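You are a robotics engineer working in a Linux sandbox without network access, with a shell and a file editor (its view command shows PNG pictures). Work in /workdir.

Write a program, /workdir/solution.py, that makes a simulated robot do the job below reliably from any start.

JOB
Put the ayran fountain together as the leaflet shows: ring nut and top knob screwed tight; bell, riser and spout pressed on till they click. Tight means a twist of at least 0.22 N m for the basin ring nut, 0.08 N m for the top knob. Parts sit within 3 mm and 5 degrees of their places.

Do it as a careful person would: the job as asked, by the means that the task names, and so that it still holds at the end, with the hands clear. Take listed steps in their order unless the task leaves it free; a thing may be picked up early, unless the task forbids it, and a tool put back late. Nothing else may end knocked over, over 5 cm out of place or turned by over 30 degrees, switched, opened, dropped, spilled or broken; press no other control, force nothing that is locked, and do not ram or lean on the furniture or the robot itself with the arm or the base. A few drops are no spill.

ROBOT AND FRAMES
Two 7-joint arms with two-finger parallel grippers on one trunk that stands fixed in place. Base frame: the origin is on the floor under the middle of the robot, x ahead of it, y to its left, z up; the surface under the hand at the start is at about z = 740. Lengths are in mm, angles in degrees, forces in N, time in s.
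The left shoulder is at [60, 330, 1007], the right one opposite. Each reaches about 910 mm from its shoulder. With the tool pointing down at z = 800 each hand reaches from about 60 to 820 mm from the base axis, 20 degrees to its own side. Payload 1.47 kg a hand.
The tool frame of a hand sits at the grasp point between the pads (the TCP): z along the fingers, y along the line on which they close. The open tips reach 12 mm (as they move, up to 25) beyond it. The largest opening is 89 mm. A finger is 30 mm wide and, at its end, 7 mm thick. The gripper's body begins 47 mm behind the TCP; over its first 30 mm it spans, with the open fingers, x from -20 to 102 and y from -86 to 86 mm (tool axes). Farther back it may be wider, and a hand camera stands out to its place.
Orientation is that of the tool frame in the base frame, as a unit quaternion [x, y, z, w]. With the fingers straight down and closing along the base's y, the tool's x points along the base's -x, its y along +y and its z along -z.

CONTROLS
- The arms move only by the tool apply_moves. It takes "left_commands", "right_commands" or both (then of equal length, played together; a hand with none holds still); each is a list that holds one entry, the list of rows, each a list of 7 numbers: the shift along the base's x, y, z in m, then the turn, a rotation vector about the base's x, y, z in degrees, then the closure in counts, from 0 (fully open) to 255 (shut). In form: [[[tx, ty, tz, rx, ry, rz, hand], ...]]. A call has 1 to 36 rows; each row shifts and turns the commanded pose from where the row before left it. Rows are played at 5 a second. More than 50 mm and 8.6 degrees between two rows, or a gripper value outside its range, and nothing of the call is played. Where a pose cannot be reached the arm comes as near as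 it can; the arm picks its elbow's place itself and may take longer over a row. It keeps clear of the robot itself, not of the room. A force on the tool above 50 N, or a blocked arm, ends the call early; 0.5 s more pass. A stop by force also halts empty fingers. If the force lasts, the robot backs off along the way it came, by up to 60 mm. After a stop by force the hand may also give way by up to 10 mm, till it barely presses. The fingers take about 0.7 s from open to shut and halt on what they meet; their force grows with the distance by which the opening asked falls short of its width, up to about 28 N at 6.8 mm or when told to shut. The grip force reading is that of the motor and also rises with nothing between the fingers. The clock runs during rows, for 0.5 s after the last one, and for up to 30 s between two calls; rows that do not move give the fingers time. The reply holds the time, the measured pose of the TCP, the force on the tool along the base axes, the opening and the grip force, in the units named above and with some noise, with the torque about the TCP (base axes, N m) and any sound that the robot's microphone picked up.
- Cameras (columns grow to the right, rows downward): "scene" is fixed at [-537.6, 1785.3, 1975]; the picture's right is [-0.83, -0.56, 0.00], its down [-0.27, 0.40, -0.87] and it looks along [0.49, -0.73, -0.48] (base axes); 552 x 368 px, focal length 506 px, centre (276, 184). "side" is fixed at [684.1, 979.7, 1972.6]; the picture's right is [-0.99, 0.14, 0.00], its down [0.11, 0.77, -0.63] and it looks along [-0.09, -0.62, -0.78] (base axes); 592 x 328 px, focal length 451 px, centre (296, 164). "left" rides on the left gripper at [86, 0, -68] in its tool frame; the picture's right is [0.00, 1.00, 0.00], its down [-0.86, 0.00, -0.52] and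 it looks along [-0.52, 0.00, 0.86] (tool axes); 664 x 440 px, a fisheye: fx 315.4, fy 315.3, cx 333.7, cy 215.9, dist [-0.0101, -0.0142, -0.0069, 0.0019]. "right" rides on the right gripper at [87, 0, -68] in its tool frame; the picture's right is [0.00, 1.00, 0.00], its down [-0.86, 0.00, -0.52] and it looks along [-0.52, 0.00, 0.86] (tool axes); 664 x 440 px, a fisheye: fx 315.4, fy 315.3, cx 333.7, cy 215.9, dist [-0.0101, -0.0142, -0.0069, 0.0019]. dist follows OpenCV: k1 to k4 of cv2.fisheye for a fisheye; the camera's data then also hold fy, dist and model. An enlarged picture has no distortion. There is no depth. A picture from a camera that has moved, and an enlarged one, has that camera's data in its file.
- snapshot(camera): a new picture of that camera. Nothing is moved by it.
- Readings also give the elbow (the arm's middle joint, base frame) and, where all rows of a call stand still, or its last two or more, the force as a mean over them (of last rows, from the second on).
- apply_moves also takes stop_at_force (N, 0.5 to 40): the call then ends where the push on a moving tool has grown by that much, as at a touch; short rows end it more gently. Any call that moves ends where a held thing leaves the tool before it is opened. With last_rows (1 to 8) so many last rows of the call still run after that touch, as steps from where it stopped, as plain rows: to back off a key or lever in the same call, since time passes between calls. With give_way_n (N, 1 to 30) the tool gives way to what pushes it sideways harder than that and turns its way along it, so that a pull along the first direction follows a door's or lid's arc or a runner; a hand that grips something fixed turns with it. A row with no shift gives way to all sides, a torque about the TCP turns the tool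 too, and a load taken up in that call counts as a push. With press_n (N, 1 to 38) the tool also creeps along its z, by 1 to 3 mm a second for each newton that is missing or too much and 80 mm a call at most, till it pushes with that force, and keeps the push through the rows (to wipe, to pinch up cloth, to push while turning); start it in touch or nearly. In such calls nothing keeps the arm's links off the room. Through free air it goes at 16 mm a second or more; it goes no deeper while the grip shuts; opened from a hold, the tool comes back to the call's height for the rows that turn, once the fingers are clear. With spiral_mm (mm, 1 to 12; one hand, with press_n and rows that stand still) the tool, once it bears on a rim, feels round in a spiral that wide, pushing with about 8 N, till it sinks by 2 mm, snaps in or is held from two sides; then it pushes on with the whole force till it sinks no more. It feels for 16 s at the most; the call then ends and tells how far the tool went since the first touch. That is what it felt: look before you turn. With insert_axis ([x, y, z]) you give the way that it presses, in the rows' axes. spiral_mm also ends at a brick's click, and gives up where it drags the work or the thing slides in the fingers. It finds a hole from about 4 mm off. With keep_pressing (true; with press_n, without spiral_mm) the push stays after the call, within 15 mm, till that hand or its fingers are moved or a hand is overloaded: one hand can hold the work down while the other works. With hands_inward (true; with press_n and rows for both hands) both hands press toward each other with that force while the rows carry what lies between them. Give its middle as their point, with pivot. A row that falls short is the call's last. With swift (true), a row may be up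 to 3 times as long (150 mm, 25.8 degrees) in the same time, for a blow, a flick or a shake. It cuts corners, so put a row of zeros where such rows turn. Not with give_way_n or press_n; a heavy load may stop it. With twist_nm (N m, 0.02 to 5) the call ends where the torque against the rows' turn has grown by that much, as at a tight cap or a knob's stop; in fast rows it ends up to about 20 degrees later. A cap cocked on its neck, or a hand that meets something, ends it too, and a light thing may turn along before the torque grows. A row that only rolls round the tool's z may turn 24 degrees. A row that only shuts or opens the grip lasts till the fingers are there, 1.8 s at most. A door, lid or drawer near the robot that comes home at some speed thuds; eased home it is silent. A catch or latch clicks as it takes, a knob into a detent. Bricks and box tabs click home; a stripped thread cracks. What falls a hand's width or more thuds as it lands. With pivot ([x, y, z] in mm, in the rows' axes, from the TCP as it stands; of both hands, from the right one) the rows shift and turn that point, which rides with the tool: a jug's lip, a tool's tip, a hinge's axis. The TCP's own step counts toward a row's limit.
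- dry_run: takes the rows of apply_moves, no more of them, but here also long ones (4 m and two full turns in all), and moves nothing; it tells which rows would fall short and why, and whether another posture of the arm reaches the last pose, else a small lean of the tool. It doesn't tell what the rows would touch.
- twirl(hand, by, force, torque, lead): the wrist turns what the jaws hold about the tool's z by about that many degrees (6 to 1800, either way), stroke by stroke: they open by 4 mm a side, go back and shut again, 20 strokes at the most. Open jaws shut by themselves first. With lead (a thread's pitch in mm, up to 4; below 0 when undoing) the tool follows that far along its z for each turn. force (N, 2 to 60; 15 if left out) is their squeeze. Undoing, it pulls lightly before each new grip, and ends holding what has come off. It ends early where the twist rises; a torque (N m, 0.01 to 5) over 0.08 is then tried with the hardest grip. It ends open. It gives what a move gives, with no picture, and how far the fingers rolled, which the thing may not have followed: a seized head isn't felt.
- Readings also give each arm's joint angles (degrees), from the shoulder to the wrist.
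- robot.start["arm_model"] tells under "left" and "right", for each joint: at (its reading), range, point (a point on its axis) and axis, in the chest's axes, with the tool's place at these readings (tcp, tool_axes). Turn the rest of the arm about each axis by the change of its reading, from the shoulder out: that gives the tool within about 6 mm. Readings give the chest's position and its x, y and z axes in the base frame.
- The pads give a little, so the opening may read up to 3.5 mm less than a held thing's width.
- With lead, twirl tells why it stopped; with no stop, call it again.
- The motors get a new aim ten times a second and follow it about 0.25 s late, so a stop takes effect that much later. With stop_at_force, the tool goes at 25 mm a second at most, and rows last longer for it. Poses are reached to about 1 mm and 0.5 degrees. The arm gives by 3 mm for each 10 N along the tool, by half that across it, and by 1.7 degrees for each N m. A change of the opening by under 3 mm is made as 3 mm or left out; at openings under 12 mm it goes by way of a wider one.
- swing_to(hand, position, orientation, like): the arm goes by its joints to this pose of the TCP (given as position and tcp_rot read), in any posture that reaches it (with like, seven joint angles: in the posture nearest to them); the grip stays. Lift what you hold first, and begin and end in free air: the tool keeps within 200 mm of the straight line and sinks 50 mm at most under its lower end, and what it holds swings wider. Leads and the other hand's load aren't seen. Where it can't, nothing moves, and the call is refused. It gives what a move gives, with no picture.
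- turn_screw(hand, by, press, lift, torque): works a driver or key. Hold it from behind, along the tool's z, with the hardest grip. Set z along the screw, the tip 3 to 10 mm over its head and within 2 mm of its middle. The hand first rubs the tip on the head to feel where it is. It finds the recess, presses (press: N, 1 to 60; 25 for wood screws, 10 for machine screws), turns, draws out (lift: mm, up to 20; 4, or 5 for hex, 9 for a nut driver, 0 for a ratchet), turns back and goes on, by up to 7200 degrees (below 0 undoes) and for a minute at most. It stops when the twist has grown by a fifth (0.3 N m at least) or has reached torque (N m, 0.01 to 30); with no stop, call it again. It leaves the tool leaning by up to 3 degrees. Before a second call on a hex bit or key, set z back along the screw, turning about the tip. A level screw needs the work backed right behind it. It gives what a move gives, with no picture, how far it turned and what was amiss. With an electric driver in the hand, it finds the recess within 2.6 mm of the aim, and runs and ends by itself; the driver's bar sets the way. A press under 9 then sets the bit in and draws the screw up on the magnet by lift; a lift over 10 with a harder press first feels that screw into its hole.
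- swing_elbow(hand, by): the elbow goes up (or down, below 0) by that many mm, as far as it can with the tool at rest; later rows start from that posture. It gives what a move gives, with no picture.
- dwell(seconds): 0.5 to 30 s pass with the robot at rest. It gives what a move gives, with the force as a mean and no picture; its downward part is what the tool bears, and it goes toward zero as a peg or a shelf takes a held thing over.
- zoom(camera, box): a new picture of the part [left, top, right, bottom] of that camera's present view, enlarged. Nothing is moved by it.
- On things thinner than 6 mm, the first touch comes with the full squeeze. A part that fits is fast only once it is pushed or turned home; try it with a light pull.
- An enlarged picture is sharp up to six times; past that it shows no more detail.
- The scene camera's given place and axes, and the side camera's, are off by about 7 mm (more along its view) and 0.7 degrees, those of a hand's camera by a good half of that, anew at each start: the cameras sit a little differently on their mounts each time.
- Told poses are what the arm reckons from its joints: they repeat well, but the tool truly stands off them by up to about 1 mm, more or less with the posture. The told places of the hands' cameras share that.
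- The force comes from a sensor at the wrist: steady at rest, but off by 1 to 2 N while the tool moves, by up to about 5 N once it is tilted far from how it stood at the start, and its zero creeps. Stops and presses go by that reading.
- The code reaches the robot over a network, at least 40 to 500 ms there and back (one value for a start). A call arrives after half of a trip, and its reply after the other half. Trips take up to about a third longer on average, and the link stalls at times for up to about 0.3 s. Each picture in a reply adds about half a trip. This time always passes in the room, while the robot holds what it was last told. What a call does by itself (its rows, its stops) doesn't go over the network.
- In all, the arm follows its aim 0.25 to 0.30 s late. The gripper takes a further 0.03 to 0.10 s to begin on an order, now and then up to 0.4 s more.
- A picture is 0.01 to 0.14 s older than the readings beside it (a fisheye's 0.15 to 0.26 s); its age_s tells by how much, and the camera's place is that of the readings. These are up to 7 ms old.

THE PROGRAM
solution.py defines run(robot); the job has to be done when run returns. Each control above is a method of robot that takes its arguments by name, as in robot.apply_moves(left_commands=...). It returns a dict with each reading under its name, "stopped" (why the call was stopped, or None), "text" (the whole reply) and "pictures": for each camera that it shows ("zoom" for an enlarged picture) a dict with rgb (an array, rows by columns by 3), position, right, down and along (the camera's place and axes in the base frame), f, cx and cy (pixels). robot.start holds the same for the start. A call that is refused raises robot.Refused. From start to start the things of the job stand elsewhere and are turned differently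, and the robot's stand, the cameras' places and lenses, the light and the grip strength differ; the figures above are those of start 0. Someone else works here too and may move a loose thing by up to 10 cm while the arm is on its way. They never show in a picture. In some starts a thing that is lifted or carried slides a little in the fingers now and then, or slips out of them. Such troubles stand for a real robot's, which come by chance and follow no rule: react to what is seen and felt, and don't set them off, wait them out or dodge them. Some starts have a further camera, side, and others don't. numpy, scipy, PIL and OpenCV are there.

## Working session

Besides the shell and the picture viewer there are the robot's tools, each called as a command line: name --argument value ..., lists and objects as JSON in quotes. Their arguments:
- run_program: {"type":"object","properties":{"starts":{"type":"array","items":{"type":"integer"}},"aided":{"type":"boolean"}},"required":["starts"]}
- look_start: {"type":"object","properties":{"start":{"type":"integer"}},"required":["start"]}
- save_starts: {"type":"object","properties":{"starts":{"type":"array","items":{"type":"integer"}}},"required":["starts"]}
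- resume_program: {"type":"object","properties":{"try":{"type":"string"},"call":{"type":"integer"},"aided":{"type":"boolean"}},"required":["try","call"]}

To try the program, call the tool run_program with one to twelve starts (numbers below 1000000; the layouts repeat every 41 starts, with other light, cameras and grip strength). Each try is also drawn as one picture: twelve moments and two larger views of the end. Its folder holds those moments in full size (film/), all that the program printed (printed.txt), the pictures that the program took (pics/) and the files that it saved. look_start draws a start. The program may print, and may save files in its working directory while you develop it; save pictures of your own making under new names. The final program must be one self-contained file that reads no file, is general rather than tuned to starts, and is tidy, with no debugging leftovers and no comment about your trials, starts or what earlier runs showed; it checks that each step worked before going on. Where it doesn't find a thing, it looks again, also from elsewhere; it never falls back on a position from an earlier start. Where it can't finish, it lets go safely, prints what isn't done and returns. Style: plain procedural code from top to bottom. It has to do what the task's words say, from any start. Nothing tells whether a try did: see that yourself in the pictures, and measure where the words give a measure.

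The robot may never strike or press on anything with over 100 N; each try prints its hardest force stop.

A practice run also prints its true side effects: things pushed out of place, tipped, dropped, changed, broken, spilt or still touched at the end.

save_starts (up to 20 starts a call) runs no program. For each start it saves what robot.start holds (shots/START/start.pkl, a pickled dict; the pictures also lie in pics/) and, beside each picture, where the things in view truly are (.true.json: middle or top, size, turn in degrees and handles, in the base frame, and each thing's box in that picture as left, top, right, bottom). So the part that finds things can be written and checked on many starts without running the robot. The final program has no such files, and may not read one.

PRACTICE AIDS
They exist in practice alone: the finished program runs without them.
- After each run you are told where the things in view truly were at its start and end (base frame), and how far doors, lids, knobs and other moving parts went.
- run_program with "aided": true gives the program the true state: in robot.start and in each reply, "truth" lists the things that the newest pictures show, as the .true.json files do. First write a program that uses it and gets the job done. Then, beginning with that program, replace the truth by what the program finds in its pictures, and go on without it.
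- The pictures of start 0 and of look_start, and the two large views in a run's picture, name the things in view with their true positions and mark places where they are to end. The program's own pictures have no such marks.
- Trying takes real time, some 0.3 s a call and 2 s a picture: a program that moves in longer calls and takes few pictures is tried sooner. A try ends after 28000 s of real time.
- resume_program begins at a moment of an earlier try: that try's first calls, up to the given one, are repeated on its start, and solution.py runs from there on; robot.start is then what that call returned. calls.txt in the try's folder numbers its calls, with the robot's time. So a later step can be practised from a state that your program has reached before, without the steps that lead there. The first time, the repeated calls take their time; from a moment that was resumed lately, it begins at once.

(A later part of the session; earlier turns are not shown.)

run_program --starts '[0]'

```text
start 0: the program ran to its end; ended at 4 s after 5 calls; force stops 0; side effects: none; picture: runs/004_start0/film.png
truly, at the start (base frame, mm): fountain base middle [687.0, 117.0, 788.0], turned 91.0 degrees; basin gasket middle [430.0, -79.0, 744.0], turned -171.0 degrees; copper basin middle [588.0, 370.0, 770.0], turned -16.0 degrees; pump impeller middle [331.0, 254.0, 749.0], turned -152.0 degrees; foam dish middle [613.0, -281.0, 756.0], turned 1.0 degrees; basin ring nut middle [446.0, 58.0, 748.0], turned 100.0 degrees; pump bell middle [564.0, -170.0, 770.0], turned -60.0 degrees; riser tube middle [579.0, -55.0, 753.0], turned 21.0 degrees; twin spout middle [830.0, -232.0, 754.0], turned 92.0 degrees; top knob middle [538.0, -386.0, 751.0],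 turned 99.0 degrees; tube stand middle [655.0, -125.0, 751.0], turned -90.0 degrees
truly, at the end (base frame, mm): fountain base middle [687.0, 117.0, 788.0], turned 91.0 degrees; basin gasket middle [430.0, -79.0, 744.0], turned -171.0 degrees; copper basin middle [588.0, 370.0, 770.0], turned -16.0 degrees; pump impeller middle [331.0, 254.0, 749.0], turned -152.0 degrees; foam dish middle [613.0, -281.0, 756.0], turned 1.0 degrees; basin ring nut middle [446.0, 58.0, 748.0], turned 100.0 degrees; pump bell middle [564.0, -170.0, 770.0], turned -60.0 degrees; riser tube middle [579.0, -55.0, 753.0], turned 21.0 degrees; twin spout middle [830.0, -232.0, 754.0], turned 92.0 degrees; top knob middle [538.0, -386.0, 751.0], turned 99.0 degrees; tube stand middle [655.0, -125.0, 751.0], turned -90.0 degrees; leaflet middle [954.0, 60.0, 873.0], turned -93.0 degrees
{'stopped': None, 'text': 'every row is in reach', 'every row is in reach': '', 'pictures': {}}
time: 3.2
left_position: [671.4, 47.1, 1059.0]
left_tcp_rot: [0.001, 0.915, 0.001, 0.404]
left_wrist_force: [-2.7, 0.7, -3.4]
left_ft_torque: [-0.06, -0.63, -0.07]
left_gripper_width: 88.8
left_finger_force: 0.1
left_joint angles: [39.1, 13.3, -12.4, 103.4, -43.1, 26.3, -119.2]
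left_elbow: [158.0, 264.9, 1279.9]
right_position: [424.2, -185.4, 1069.2]
right_tcp_rot: [0.001, 1.0, 0.002, -0.001]
right_wrist_force: [0.5, 0.4, -0.1]
right_ft_torque: [-0.04, 0.07, -0.02]
right_gripper_width: 88.8
right_finger_force: 0.1
right_joint angles: [82.4, -28.2, -47.8, 116.6, -20.5, 83.6, -139.3]
right_elbow: [84.2, -441.9, 1281.9]
left joints allow a turn about the tool's z of: [60.0, -360.0]
chest position: [0.2, 0.1, 1007.1]
chest axes: [[1.0, -0.0001, 0.0], [0.0001, 1.0, 0.0], [0.0, 0.0, 1.0]] dict_keys(['stopped', 'text', 'time', 'left_position', 'left_tcp_rot', 'left_wrist_force', 'left_ft_torque', 'left_gripper_width', 'left_finger_force', 'left_joint angles', 'left_elbow', 'right_position', 'right_tcp_rot', 'right_wrist_force', 'right_ft_torque', 'right_gripper_width', 'right_finger_force', 'right_joint angles', 'right_elbow', "left joints allow a turn about the tool's z of", 'chest position', 'chest axes', 'pictures'])
{}
taken
```

```bash
cd /workdir; ls -R runs; cat runs/004_start0/calls.txt; cat runs/004_start0/pics/*.json
```

```text
runs:
004_start0

runs/004_start0:
calls.txt
film
film.png
pics
printed.txt
solution.py

runs/004_start0/film:
00_0s.png
01_0s.png
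02_0s.png
03_0s.png
04_0s.png
05_0s.png
06_4s.png
07_4s.png
08_4s.png
09_4s.png
10_4s.png
11_4s.png

runs/004_start0/pics:
000_left.json
000_left.png
000_right.json
000_right.png
000_scene.json
000_scene.png
000_side.json
000_side.png
001_zoom.json
001_zoom.png
002_zoom.json
002_zoom.png
005_left.json
005_left.png
1 0.2 s zoom
2 0.6 s zoom
3 1.0 s dry_run
4 3.2 s apply_moves
5 3.5 s snapshot
{"position": [345.0, 168.6, 1127.1], "right": [-0.0002, 1.0, 0.0004], "down": [0.8555, -0.0001, 0.5179], "along": [0.5179, 0.0005, -0.8555], "f": 315.4, "cx": 333.7, "cy": 215.9, "fy": 315.3, "dist": [-0.0101, -0.0142, -0.0069, 0.0019], "model": "fisheye", "age_s": 0.194}{"position": [338.1, -185.2, 1136.5], "right": [0.0009, 1.0, 0.0034], "down": [0.8561, -0.0025, 0.5168], "along": [0.5168, 0.0025, -0.8561], "f": 315.4, "cx": 333.7, "cy": 215.9, "fy": 315.3, "dist": [-0.0101, -0.0142, -0.0069, 0.0019], "model": "fisheye", "age_s": 0.231}{"position": [-537.6, 1785.3, 1975.0], "right": [-0.8308, -0.5566, 0.0], "down": [-0.2697, 0.4025, -0.8748], "along": [0.4869, -0.7268, -0.4845], "f": 505.5, "cx": 276.0, "cy": 184.0, "age_s": 0.039}{"position": [684.1, 979.7, 1972.6], "right": [-0.9907, 0.1362, 0.0], "down": [0.1061, 0.7716, -0.6272], "along": [-0.0854, -0.6214, -0.7788], "f": 450.6, "cx": 296.0, "cy": 164.0, "age_s": 0.017}{"position": [-537.6, 1785.3, 1975.0], "right": [-0.8308, -0.5566, 0.0], "down": [-0.2697, 0.4025, -0.8748], "along": [0.4869, -0.7268, -0.4845], "f": 1958.3, "cx": 531.7, "cy": 286.7, "age_s": 0.032}{"position": [684.1, 979.7, 1972.6], "right": [-0.9907, 0.1362, 0.0], "down": [0.1061, 0.7716, -0.6272], "along": [-0.0854, -0.6214, -0.7788], "f": 923.7, "cx": 544.1, "cy": 161.9, "age_s": 0.017}{"position": [562.9, 48.7, 1040.6], "right": [0.0019, 1.0, 0.0033], "down":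 [0.1906, -0.0035, 0.9816], "along": [0.9816, -0.0013, -0.1906], "f": 315.4, "cx": 333.7, "cy": 215.9, "fy": 315.3, "dist": [-0.0101, -0.0142, -0.0069, 0.0019], "model": "fisheye", "age_s": 0.18}
```

View /workdir/runs/004_start0/film.png

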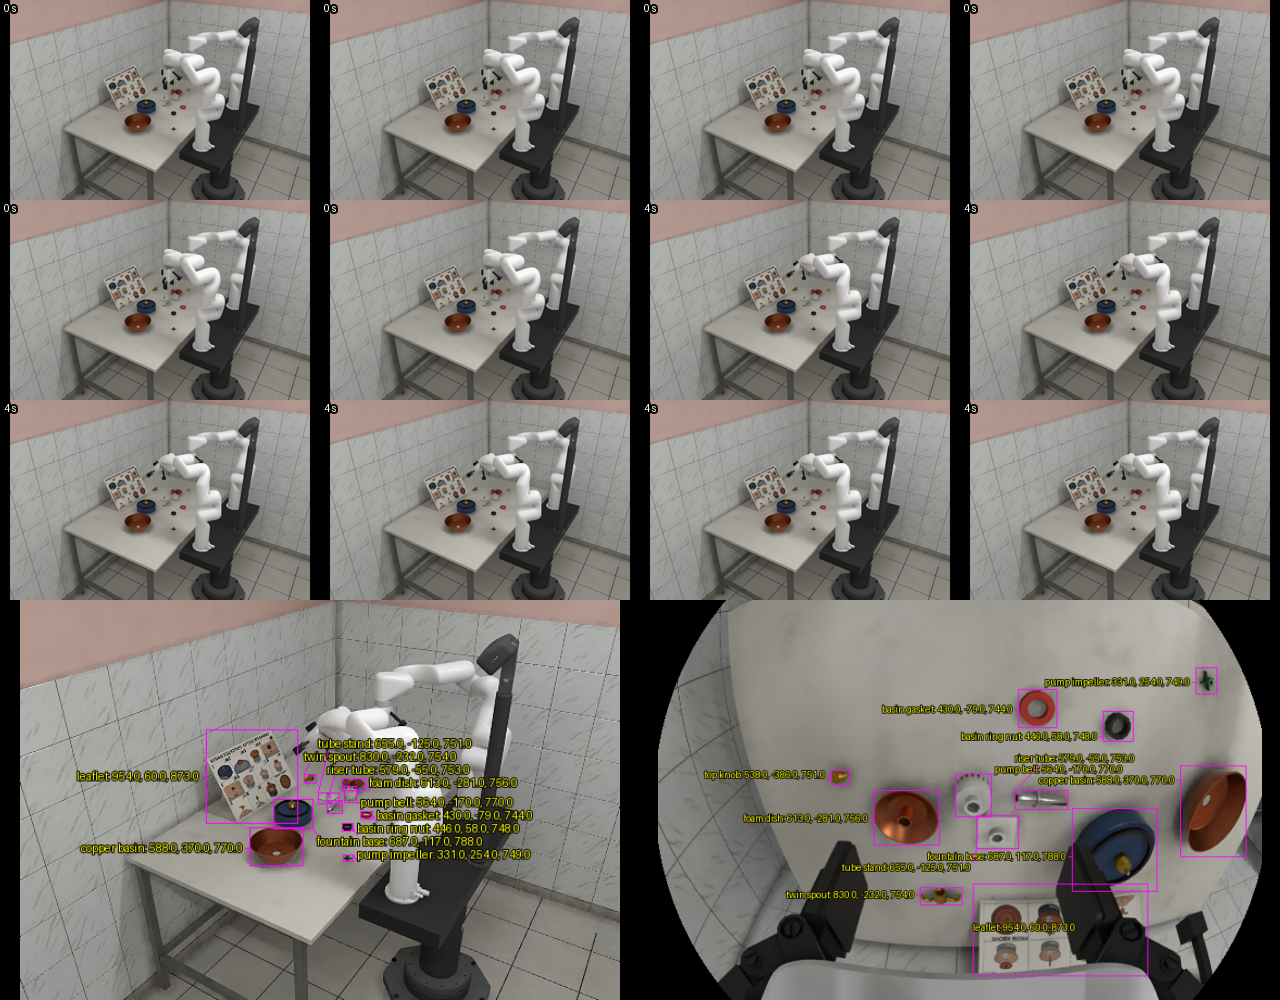

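View /workdir/runs/004_start0/pics/005_left.png

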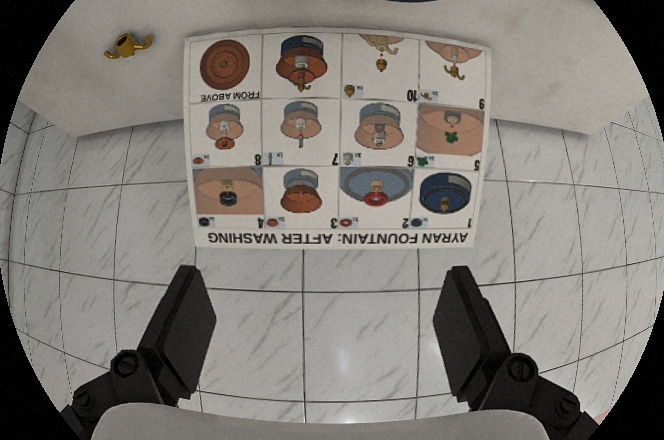

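```bash
cd /workdir; cat > solution.py <<'E'
import numpy as np
from PIL import Image
def run(robot):
    r=robot.apply_moves(left_commands=[[[0.04,-0.02,0.0,0,-8,0,0]]*6])
    r=robot.apply_moves(left_commands=[[[0.03,0.003,-0.01,0,3,0,0]]*4])
    r=robot.snapshot(camera='left')
    k=0
    for (x0,y0,x1,y1) in [(120,20,345,180),(320,20,560,180),(120,160,345,320),(320,160,560,320)]:
        r=robot.zoom(camera='left',box=[x0,y0,x1,y1])
        Image.fromarray(r['pictures']['zoom']['rgb']).rotate(180).save(f'leaf{k}.png'); k+=1
        print({k:v for k,v in r['pictures']['zoom'].items() if k!='rgb'}, r['pictures']['zoom']['rgb'].shape)
E
```

```text
(no output)
```

run_program --starts '[0]'

```text
start 0: the program ran to its end; ended at 7 s after 7 calls; force stops 0; side effects: none; picture: runs/005_start0/film.png
truly, at the start (base frame, mm): fountain base middle [687.0, 117.0, 788.0], turned 91.0 degrees; basin gasket middle [430.0, -79.0, 744.0], turned -171.0 degrees; copper basin middle [588.0, 370.0, 770.0], turned -16.0 degrees; pump impeller middle [331.0, 254.0, 749.0], turned -152.0 degrees; foam dish middle [613.0, -281.0, 756.0], turned 1.0 degrees; basin ring nut middle [446.0, 58.0, 748.0], turned 100.0 degrees; pump bell middle [564.0, -170.0, 770.0], turned -60.0 degrees; riser tube middle [579.0, -55.0, 753.0], turned 21.0 degrees; twin spout middle [830.0, -232.0, 754.0], turned 92.0 degrees; top knob middle [538.0, -386.0, 751.0], turned 99.0 degrees; tube stand middle [655.0, -125.0, 751.0], turned -90.0 degrees
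truly, at the end (base frame, mm): fountain base middle [687.0, 117.0, 788.0], turned 91.0 degrees; basin gasket middle [430.0, -79.0, 744.0], turned -171.0 degrees; copper basin middle [588.0, 370.0, 770.0], turned -16.0 degrees; pump impeller middle [331.0, 254.0, 749.0], turned -152.0 degrees; foam dish middle [613.0, -281.0, 756.0], turned 1.0 degrees; basin ring nut middle [446.0, 58.0, 748.0], turned 100.0 degrees; pump bell middle [564.0, -170.0, 770.0], turned -60.0 degrees; riser tube middle [579.0, -55.0, 753.0], turned 21.0 degrees; twin spout middle [830.0, -232.0, 754.0], turned 92.0 degrees; top knob middle [538.0, -386.0, 751.0], turned 99.0 degrees; leaflet middle [954.0, 60.0, 873.0], turned -93.0 degrees; tube stand middle [655.0, -125.0, 751.0], turned -90.0 degrees
{'position': array([ 681.1,   60.5, 1022.9]), 'right': array([-8.e-04,  1.e+00, -9.e-04]), 'down': array([0.3855, 0.0011, 0.9227]), 'along': array([ 9.227e-01,  4.000e-04, -3.855e-01]), 'f': 630.0, 'cx': 637.7, 'cy': 660.3, 'age_s': 0.183} (664, 664, 3)
{'position': array([ 681.1,   60.5, 1023. ]), 'right': array([-8.e-04,  1.e+00, -1.e-03]), 'down': array([0.3853, 0.0012, 0.9228]), 'along': array([ 9.228e-01,  3.000e-04, -3.853e-01]), 'f': 569.4, 'cx': 28.6, 'cy': 639.4, 'age_s': 0.18} (664, 664, 3)
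{'position': array([ 681.1,   60.4, 1023. ]), 'right': array([-8.e-04,  1.e+00, -1.e-03]), 'down': array([0.3854, 0.0012, 0.9228]), 'along': array([ 9.228e-01,  3.000e-04, -3.854e-01]), 'f': 740.9, 'cx': 636.4, 'cy': 256.9, 'age_s': 0.197} (664, 664, 3)
{'position': array([ 681.1,   60.4, 1023. ]), 'right': array([-8.e-04,  1.e+00, -1.e-03]), 'down': array([0.3853, 0.0012, 0.9228]), 'along': array([ 9.228e-01,  3.000e-04, -3.853e-01]), 'f': 676.2, 'cx': 30.3, 'cy': 261.2, 'age_s': 0.176} (664, 664, 3)
```

```bash
cd /workdir; ls runs/005_start0 .; python3 -c "
from PIL import Image
import glob
d='runs/005_start0/'
ims=[Image.open(glob.glob(f'runs/005_start0/**/leaf{k}.png',recursive=True)[0]) for k in range(4)]
W=Image.new('RGB',(1328,1328))
W.paste(ims[3],(0,0));W.paste(ims[2],(664,0));W.paste(ims[1],(0,664));W.paste(ims[0],(664,664));W.save('/tmp/leaf.png')"
```

```text
.:
pics
runs
shots
solution.py
start0
tools

runs/005_start0:
calls.txt
film
film.png
leaf0.png
leaf1.png
leaf2.png
leaf3.png
pics
printed.txt
solution.py
```

View /tmp/leaf.png

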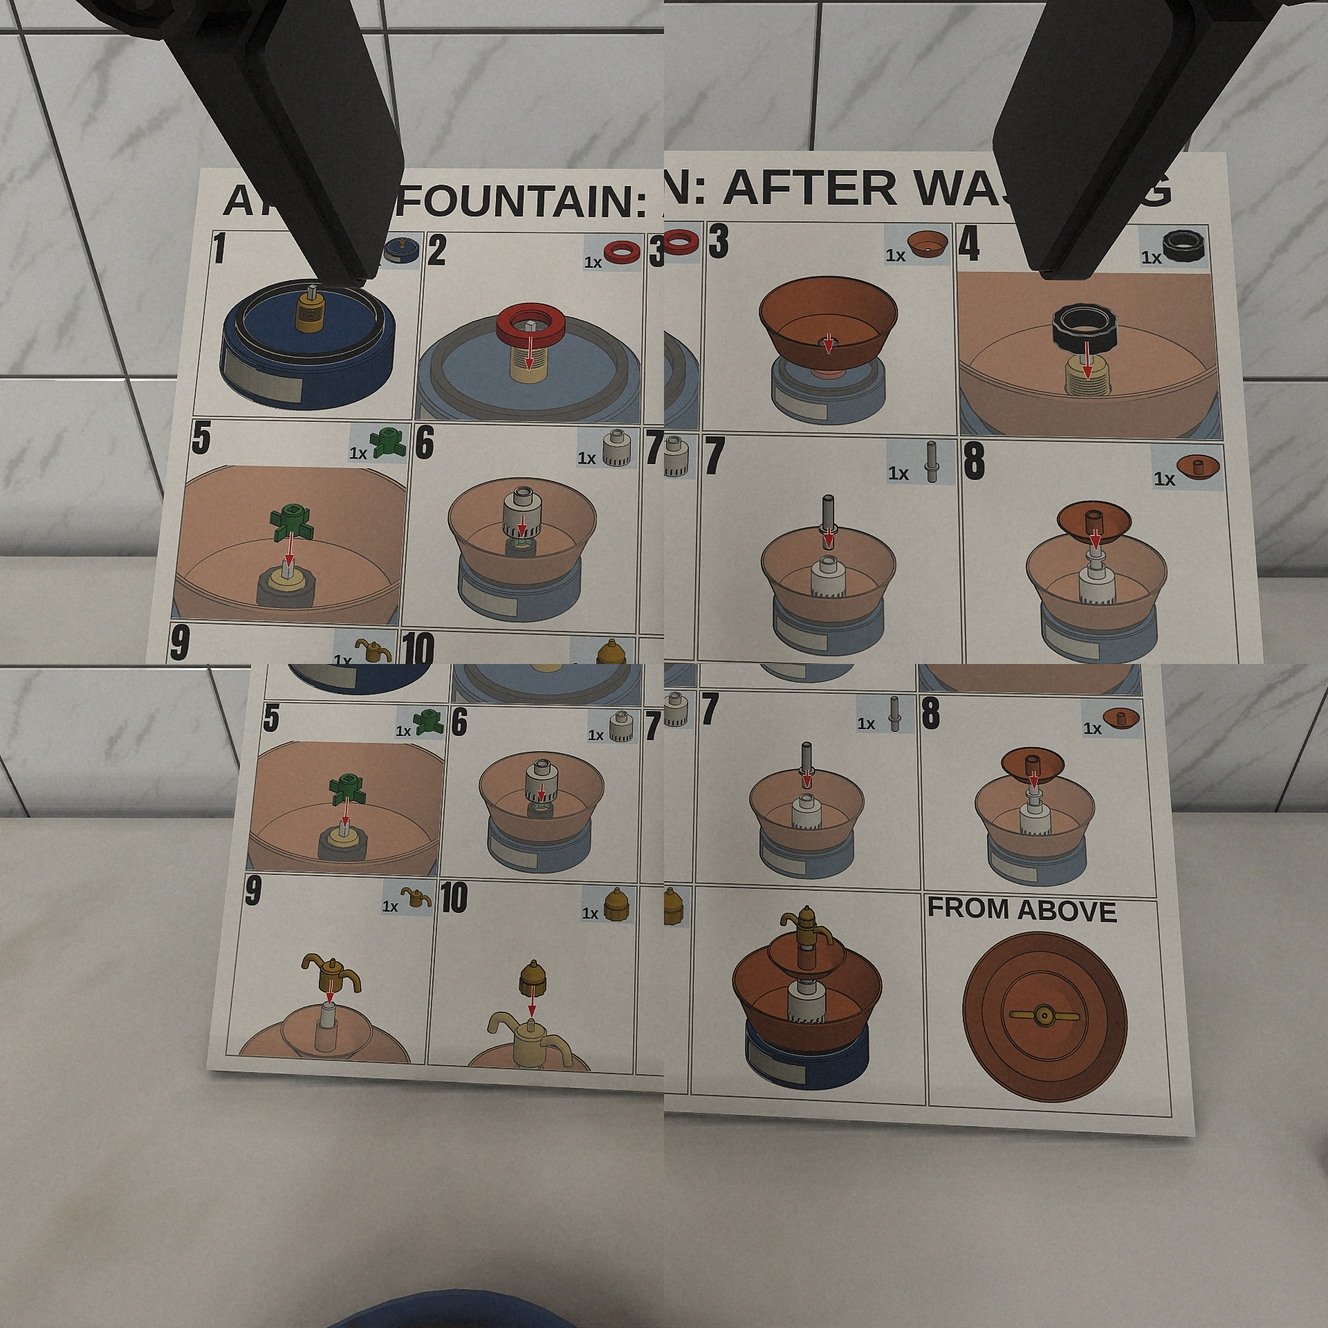

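```bash
cd /workdir; python3 -c "
from PIL import Image
import pickle
for name,rng in (('a',range(1,13)),('b',range(13,25))):
  W=Image.new('RGB',(664*3,440*4))
  for i,s in enumerate(rng):
    d=pickle.load(open(f'shots/{s}/start.pkl','rb'))
    W.paste(Image.fromarray(d['pictures']['right' if s%2 else 'left']['rgb']),((i%3)*664,(i//3)*440))
  W.save(f'/tmp/m{name}.png')
"
```

```text
(no output)
```

View /tmp/ma.png

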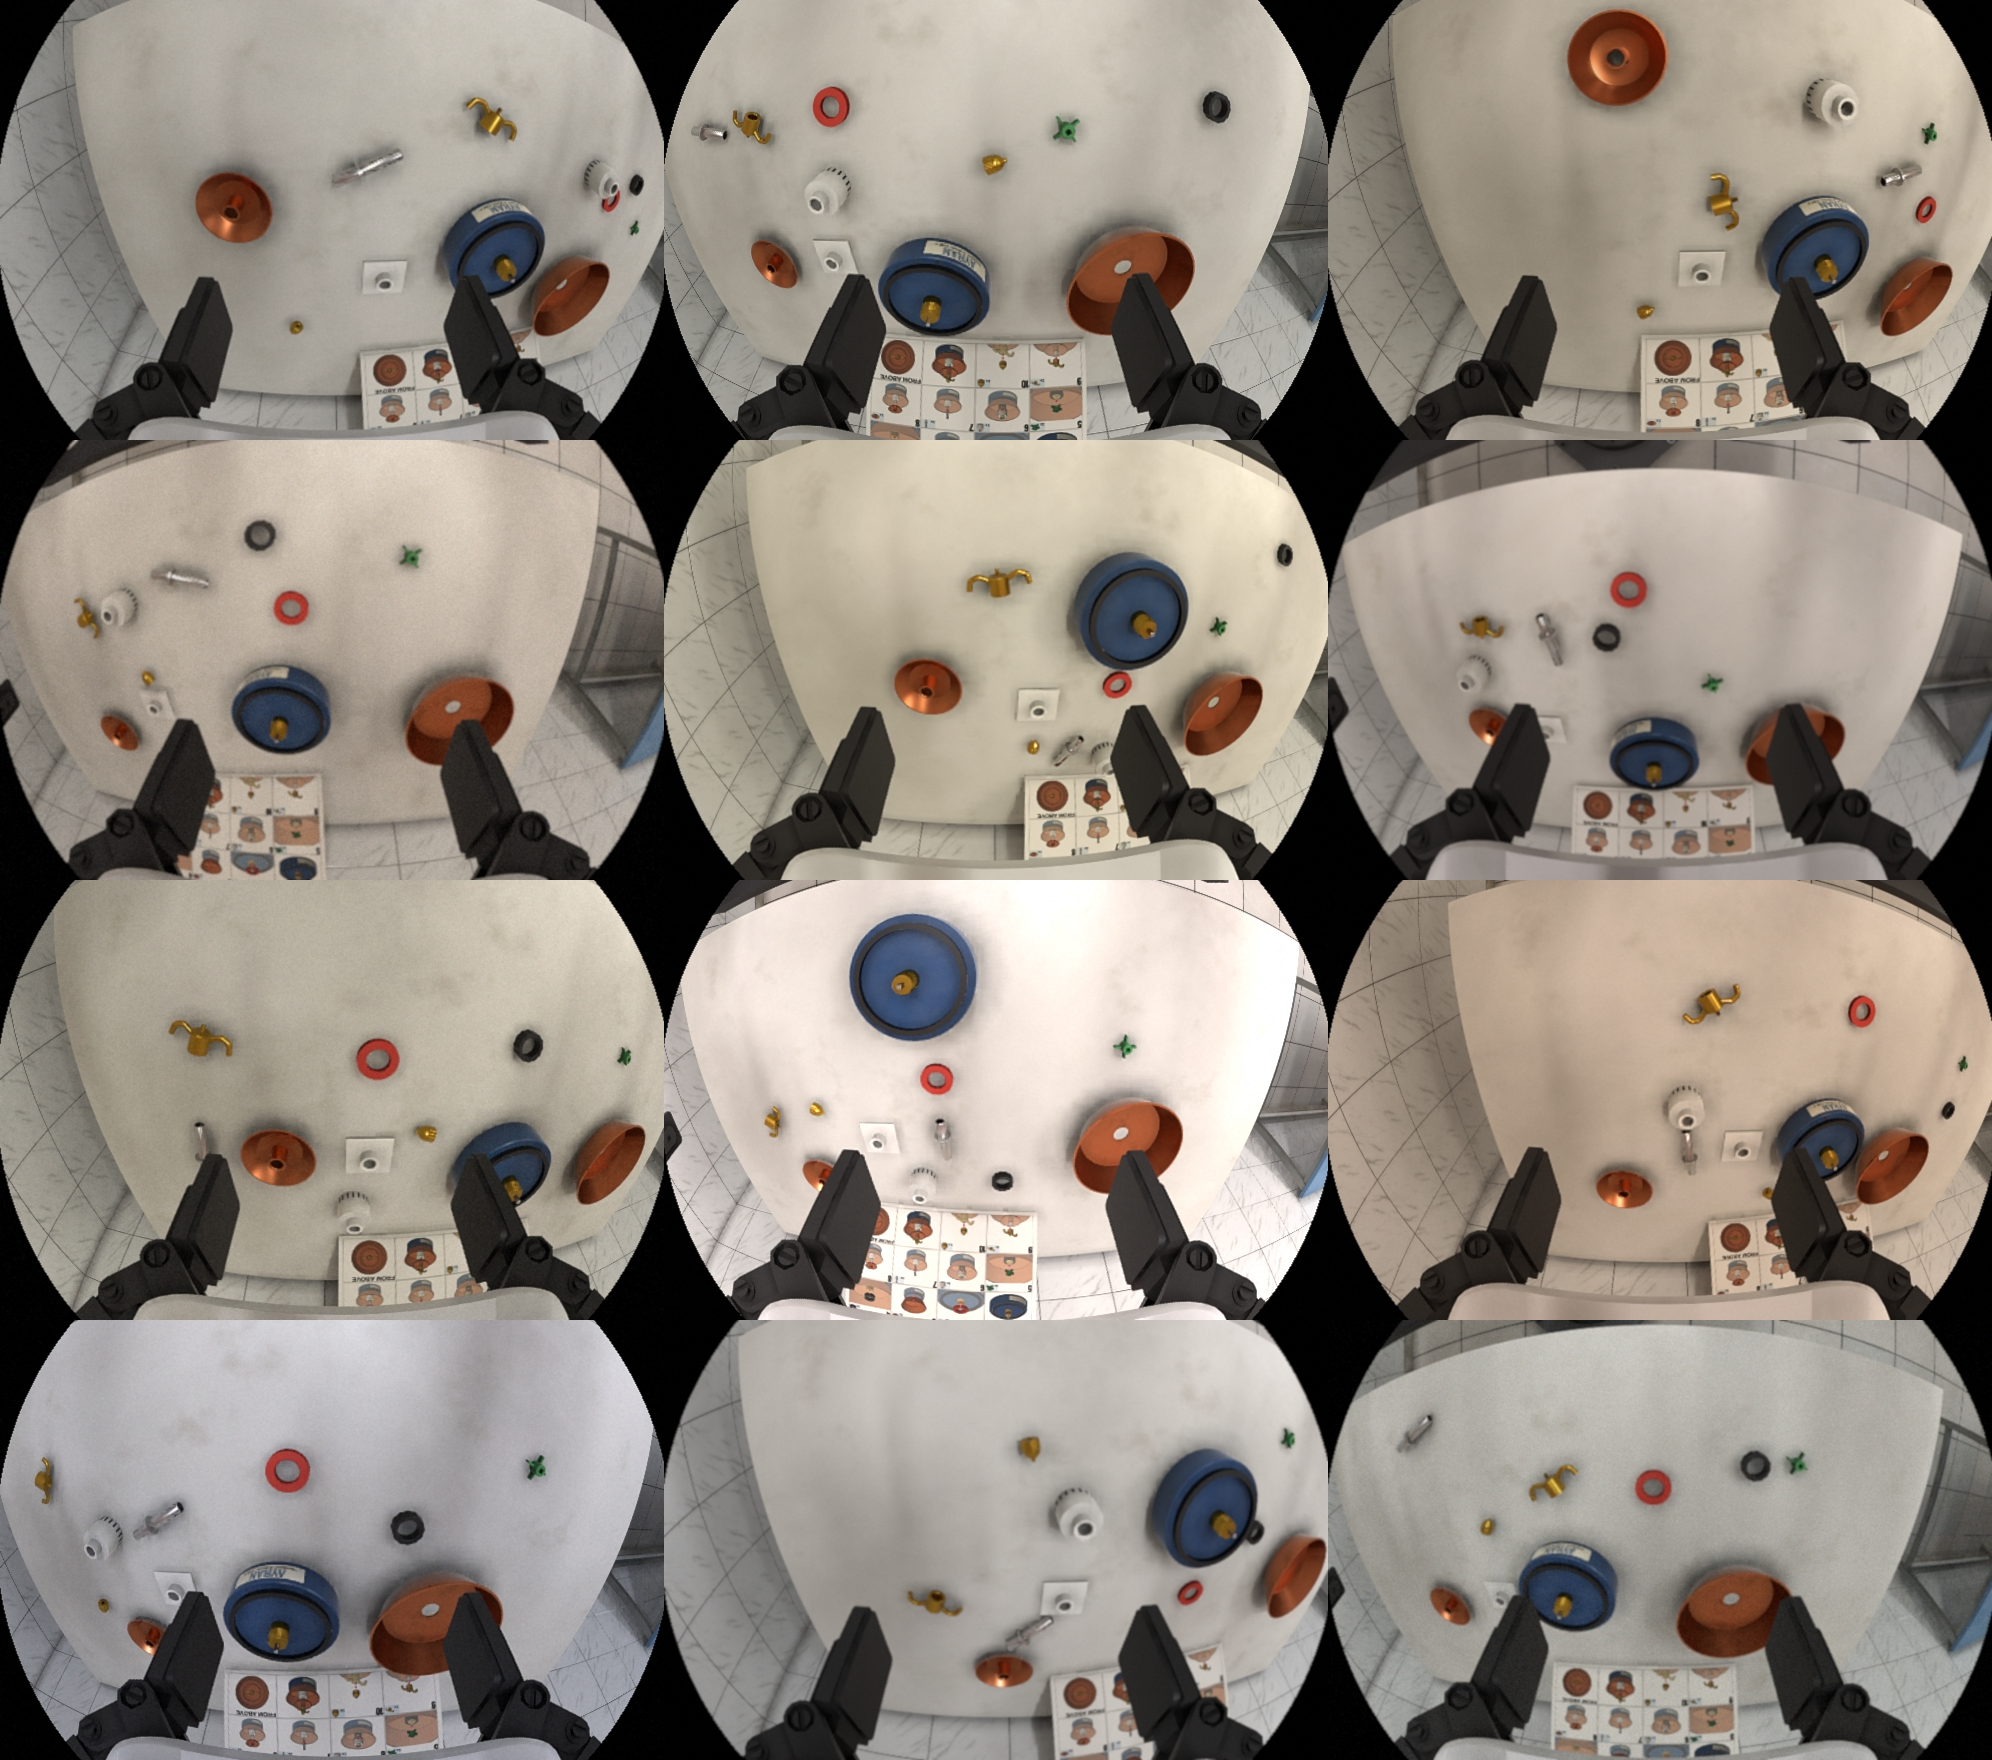

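```bash
cd /workdir; mkdir -p src; cat > src/xlib.py <<'E'
import numpy as np, cv2, pickle
from scipy.spatial.transform import Rotation as Rot
from PIL import Image
S={}
def unit(v):
    v=np.asarray(v,float); return v/np.linalg.norm(v)
def init(robot):
    S['robot']=robot; S['r']=robot.start; S['truth']={}
    S['grip']={h:(0 if robot.start[h+'_gripper_width']>85 else 255) for h in('left','right')}
    upd(robot.start)
def upd(r):
    if 'left_position' in r: S['r']=r
    tr=r.get('truth')
    if tr:
        if isinstance(tr,dict): tr=tr.get('things',tr)
        for t in tr: S['truth'][t['name']]=t
    return r
def pose(h):
    r=S['r']; return np.array(r[h+'_position']),Rot.from_quat(r[h+'_tcp_rot']).as_matrix()
def frame(z,x):
    z=unit(z); x=np.asarray(x,float); x=unit(x-z*(x@z)); return np.c_[x,np.cross(z,x),z]
def down(yaw=0,tilt=0):
    # yaw: heading of the fingers' lean; tilt>0 leans the fingers forward (camera underneath)
    return (Rot.from_euler('z',yaw,degrees=True)*Rot.from_euler('y',-tilt,degrees=True)).as_matrix()@np.diag([-1.,1,-1])
def rows(h,p,R,g,step=40,astep=8,n=None):
    p0,R0=pose(h)
    d=np.asarray(p,float)-p0; rv=Rot.from_matrix(R@R0.T).as_rotvec(degrees=True)
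    if n is None: n=int(max(1,np.ceil(np.linalg.norm(d)/step),np.ceil(np.linalg.norm(rv)/astep)))
    return [list(d/n/1000)+list(rv/n)+[g]]*n
def go(h,p=None,R=None,g=None,step=40,astep=8,tail=0,**kw):
    p0,R0=pose(h)
    if p is None:p=p0
    if R is None:R=R0
    if g is None:g=S['grip'][h]
    S['grip'][h]=g
    rs=rows(h,p,R,g,step,astep)+[[0,0,0,0,0,0,g]]*tail
    for i in range(0,len(rs),36):
        r=upd(S['robot'].apply_moves(**{h+'_commands':[[list(map(float,x)) for x in rs[i:i+36]]]},**kw))
        if r['stopped']: print('  stopped:',r['stopped']); break
    return r
def rel(h,d,g=None,n=1,rv=(0,0,0),tail=0,**kw):
    if g is None:g=S['grip'][h]
    S['grip'][h]=g
    rs=[[float(x) for x in list(np.array(d)/1000/n)+list(np.array(rv)/n)+[g]]]*n+[[0,0,0,0,0,0,g]]*tail
    r=upd(S['robot'].apply_moves(**{h+'_commands':[rs]},**kw))
    if r['stopped']: print('  stopped:',r['stopped'])
    return r
def grip(h,g):
    return rel(h,[0,0,0],g)
def show(h,tag=''):
    r=S['r']; p,R=pose(h)
    extra=[l for l in r['text'].split('\n') if not l.startswith(('left','right','chest','time'))]
    print(tag,'t',r['time'],h,p,'z',R[:,2].round(3),'F',r[h+'_wrist_force'],'T',r[h+'_ft_torque'],'w',r[h+'_gripper_width'],'gf',r[h+'_finger_force'],extra)
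CAMP=np.array([86.5,0,-68.]); CAMD=np.array([-0.517,0,0.856])
def view(h,target,dist,yaw,tilt):
    R=down(yaw,tilt); p=np.asarray(target,float)-R@CAMD*dist-R@CAMP
    return p,R
def proj(c,P):
    q=(np.atleast_2d(P)-c['position'])@np.c_[c['right'],c['down'],c['along']]
    if c.get('model')=='fisheye':
        r=np.hypot(q[:,0],q[:,1])+1e-9; th=np.arctan2(r,q[:,2]); k=c['dist']
        td=th*(1+k[0]*th**2+k[1]*th**4+k[2]*th**6+k[3]*th**8)
        return np.c_[c['cx']+c['f']*td*q[:,0]/r,c['cy']+c['fy']*td*q[:,1]/r]
    return np.c_[c['cx']+c['f']*q[:,0]/q[:,2],c['cy']+c['f']*q[:,1]/q[:,2]]
def camnow(h):
    c=dict(S.setdefault('cam0',{}).get(h) or S['robot'].start['pictures'][h]) if False else dict(S['cams'][h])
    p,R=pose(h)
    c['position']=p+R@c['position']
    for k in('right','down','along'): c[k]=R@c[k]
    return c
def initcams():
    S['cams']={}
    st=S['robot'].start
    for h in('left','right'):
        if h in st.get('pictures',{}): c=dict(st['pictures'][h])
        else: c=dict(S['robot'].snapshot(camera=h)['pictures'][h])
        c.pop('rgb'); p,R=pose(h)
        c['position']=R.T@(np.array(c['position'])-p)
        for k in('right','down','along'): c[k]=R.T@np.array(c[k])
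        S['cams'][h]=c
def zoomat(h,P,rad,name=None):
    c=camnow(h); uv=proj(c,P)[0]; d=np.linalg.norm(np.asarray(P)-c['position']); s=c['f']*rad/d
    box=[max(0,uv[0]-s),max(0,uv[1]-s),min(664,uv[0]+s),min(440,uv[1]+s)]
    r=upd(S['robot'].zoom(camera=h,box=[int(round(b)) for b in box]))
    z=r['pictures']['zoom']
    if name:
        Image.fromarray(z['rgb']).save(name+'.png'); pickle.dump({**{k:v for k,v in z.items() if k!='rgb'},'pose':pose(h)},open(name+'.pkl','wb'))
    return z
def tc(n): return np.array(S['truth'][n]['centre'],float)
E
cat > tools/mk.sh <<'E'
#!/bin/bash
cd /workdir; cat src/xlib.py - > solution.py
E
chmod +x tools/mk.sh; tools/mk.sh <<'E'
def run(robot):
    init(robot); initcams()
    print(robot.start['truth'] if 'truth' in robot.start else None)
    h='left'
    for n,tgt,rad,dist,views in [('base',tc('fountain base')+[0,0,28],35,190,[(0,0),(-20,45)]),
                            ('nut',tc('basin ring nut'),30,170,[(0,-20),(0,15)]),
                            ('imp',tc('pump impeller'),28,170,[(0,-25),(0,15)]),
                            ('basin',tc('copper basin'),120,260,[(0,-20),(20,35)])]:
        for i,(yaw,tilt) in enumerate(views):
            p,R=view(h,tgt,dist,yaw,tilt)
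            p0,_=pose(h); go(h,[p0[0],p0[1],max(p0[2],930)]); go(h,[p[0],p[1],max(p[2],930)],R); go(h,p,R,tail=1); show(h,n)
            zoomat(h,tgt,rad,f'g_{n}{i}')
    go(h,[400,400,1050],down())
    h='right'
    for n,tgt,rad,dist,views in [('gasket',tc('basin gasket'),35,170,[(0,-20),(0,15)]),
                            ('bell',tc('pump bell'),42,190,[(0,-25),(0,35)]),
                            ('riser',tc('riser tube'),55,190,[(0,-25),(60,5)]),
                            ('dish',tc('foam dish'),62,200,[(0,-25),(0,35)]),
                            ('knob',tc('top knob'),20,160,[(0,-25),(-60,20),(60,20)]),
                            ('spout',tc('twin spout'),52,200,[(0,-5),(0,25)]),
                            ('stand',tc('tube stand'),52,200,[(0,-5)])]:
        for i,(yaw,tilt) in enumerate(views):
            p,R=view(h,tgt,dist,yaw,tilt)
            p0,_=pose(h); go(h,[p0[0],p0[1],max(p0[2],900)]); go(h,[p[0],p[1],max(p[2],900)],R); go(h,p,R,tail=1); show(h,n)
            zoomat(h,tgt,rad,f'g_{n}{i}')
E
```

```text
(no output)
```

run_program --starts '[0]' --aided true

```text
start 0: the program ran to its end; ended at 131 s after 89 calls; force stops 0; side effects: none; picture: runs/006_start0/film.png
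truly, at the start (base frame, mm): fountain base middle [687.0, 117.0, 788.0], turned 91.0 degrees; basin gasket middle [430.0, -79.0, 744.0], turned -171.0 degrees; copper basin middle [588.0, 370.0, 770.0], turned -16.0 degrees; pump impeller middle [331.0, 254.0, 749.0], turned -152.0 degrees; foam dish middle [613.0, -281.0, 756.0], turned 1.0 degrees; basin ring nut middle [446.0, 58.0, 748.0], turned 100.0 degrees; pump bell middle [564.0, -170.0, 770.0], turned -60.0 degrees; riser tube middle [579.0, -55.0, 753.0], turned 21.0 degrees; twin spout middle [830.0, -232.0, 754.0], turned 92.0 degrees; top knob middle [538.0, -386.0, 751.0], turned 99.0 degrees; tube stand middle [655.0, -125.0, 751.0], turned -90.0 degrees
truly, at the end (base frame, mm): fountain base middle [687.0, 117.0, 788.0], turned 91.0 degrees; basin gasket middle [430.0, -79.0, 744.0], turned -171.0 degrees; copper basin middle [588.0, 370.0, 770.0], turned -16.0 degrees; pump impeller middle [331.0, 254.0, 749.0], turned -152.0 degrees; foam dish middle [613.0, -281.0, 756.0], turned 1.0 degrees; basin ring nut middle [446.0, 58.0, 748.0], turned 100.0 degrees; pump bell middle [564.0, -170.0, 770.0], turned -60.0 degrees; riser tube middle [579.0, -55.0, 753.0], turned 21.0 degrees; twin spout middle [830.0, -232.0, 754.0], turned 92.0 degrees; top knob middle [538.0, -386.0, 751.0], turned 99.0 degrees; tube stand middle [655.0, -125.0, 751.0], turned -90.0 degrees; leaflet middle [954.0, 60.0, 873.0], turned -93.0 degrees
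64, 0.04] w 88.8 gf 0.1 []
nut t 17.9 left [472.   58.  820.8] z [-0.343 -0.    -0.939] F [-0.4, 0.5, 1.1] T [-0.07, -0.1, 0.02] w 88.8 gf 0.1 []
nut t 23.5 left [424.5  57.6 822.2] z [ 0.258  0.001 -0.966] F [-0.2, 0.4, -1.6] T [-0.07, -0.09, -0.02] w 88.8 gf 0.0 []
imp t 29.3 left [362.  254.2 819.1] z [-0.427  0.002 -0.904] F [-0.2, 0.2, 2.2] T [-0.02, -0.19, 0.02] w 88.8 gf 0.0 []
imp t 34.9 left [308.5 254.1 824.2] z [ 0.25  -0.002 -0.968] F [-0.7, 0.2, -0.9] T [-0.02, -0.14, -0.01] w 88.8 gf 0.1 []
basin t 41.7 left [595.4 369.2 931.4] z [-0.344 -0.001 -0.939] F [0.4, -0.3, 1.6] T [0.05, -0.03, -0.02] w 88.8 gf 0.1 []
basin t 47.2 left [468.  327.3 869.1] z [ 0.538  0.198 -0.819] F [-1.7, 0.8, -2.0] T [-0.03, -0.36, -0.1] w 88.8 gf 0.0 []
gasket t 55.0 right [455.5 -79.2 817.4] z [-0.339  0.002 -0.941] F [0.3, -0.2, 0.5] T [0.04, 0.0, -0.04] w 88.8 gf 0.2 []
gasket t 60.7 right [408.7 -80.3 817.7] z [ 0.258  0.001 -0.966] F [0.7, 0.4, -1.2] T [-0.07, 0.06, -0.02] w 88.8 gf 0.1 []
bell t 66.3 right [ 593.5 -170.   861.9] z [-0.427  0.003 -0.904] F [0.0, 0.3, 0.7] T [-0.03, -0.06, -0.01] w 88.8 gf 0.1 []
bell t 71.9 right [ 500.  -170.1  840.3] z [ 0.574 -0.    -0.819] F [1.3, 0.4, -1.5] T [-0.08, 0.03, -0.03] w 88.8 gf 0.1 []
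riser t 77.6 right [608.5 -55.5 843.6] z [-0.422  0.001 -0.907] F [0.0, 0.5, 0.7] T [-0.05, -0.05, 0.02] w 88.8 gf 0.2 []
riser t 84.0 right [568.5 -72.3 845.4] z [ 0.039  0.073 -0.997] F [-0.2, 0.2, -0.2] T [-0.03, -0.03, -0.01] w 88.8 gf 0.0 []
dish t 90.0 right [ 640.9 -282.6  856.4] z [-0.425  0.002 -0.905] F [0.2, 0.2, 0.2] T [-0.02, 0.02, 0.0] w 88.8 gf 0.0 []
dish t 95.7 right [ 539.8 -280.4  831.1] z [ 0.574 -0.004 -0.819] F [1.4, 0.7, -1.6] T [-0.08, 0.04, -0.05] w 88.8 gf 0.0 []
knob t 101.8 right [ 570.7 -385.8  811.2] z [-0.425  0.    -0.905] F [0.0, 0.2, 1.2] T [-0.01, -0.08, 0.0] w 88.8 gf 0.1 []
knob t 108.4 right [ 527.8 -368.7  817.6] z [ 0.175 -0.297 -0.939] F [1.1, 0.2, -0.7] T [-0.04, 0.13, -0.07] w 88.8 gf 0.1 []
knob t 114.9 right [ 528.1 -395.5  899. ] z [ 0.29   0.185 -0.939] F [0.6, 0.3, -0.1] T [-0.06, 0.07, -0.03] w 88.8 gf 0.1 []
spout t 120.3 right [ 764.5 -264.6  899.1] z [-0.005  0.024 -1.   ] F [0.3, 0.1, 0.4] T [-0.02, 0.04, -0.03] w 88.8 gf 0.1 []
spout t 125.2 right [ 770.7 -231.6  840. ] z [ 0.424  0.001 -0.906] F [0.9, 0.5, -1.2] T [-0.07, 0.03, -0.04] w 88.8 gf 0.1 []
stand t 130.3 right [ 647.6 -124.6  855. ] z [-0.088 -0.002 -0.996] F [0.2, 0.1, 0.4] T [-0.02, 0.01, -0.01] w 88.8 gf 0.0 []
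```

```bash
cd /workdir; cat > tools/mont.py <<'E'
import sys
from PIL import Image, ImageDraw
import os
out=sys.argv[1]; cols=int(sys.argv[2]); size=int(sys.argv[3]); fs=sys.argv[4:]
ims=[Image.open(f).convert('RGB') for f in fs]
hh=max(int(im.height*size/im.width) for im in ims); hh=min(hh,size)
rows=(len(ims)+cols-1)//cols
W=Image.new('RGB',(cols*size,rows*hh))
for i,(im,f) in enumerate(zip(ims,fs)):
    s=min(size/im.width,hh/im.height); im=im.resize((int(im.width*s),int(im.height*s)),Image.LANCZOS)
    ImageDraw.Draw(im).text((3,3),os.path.basename(f)[:-4],fill=(255,0,255))
    W.paste(im,((i%cols)*size,(i//cols)*hh))
W.save(out)
E
cd runs/006_start0; python3 ../../tools/mont.py /tmp/m1.png 4 440 g_base?.png g_nut?.png g_imp?.png g_basin?.png g_gasket?.png g_bell?.png;  python3 ../../tools/mont.py /tmp/m2.png 4 440 g_riser?.png g_dish?.png g_knob?.png g_spout?.png g_stand?.png
```

```text
(no output)
```

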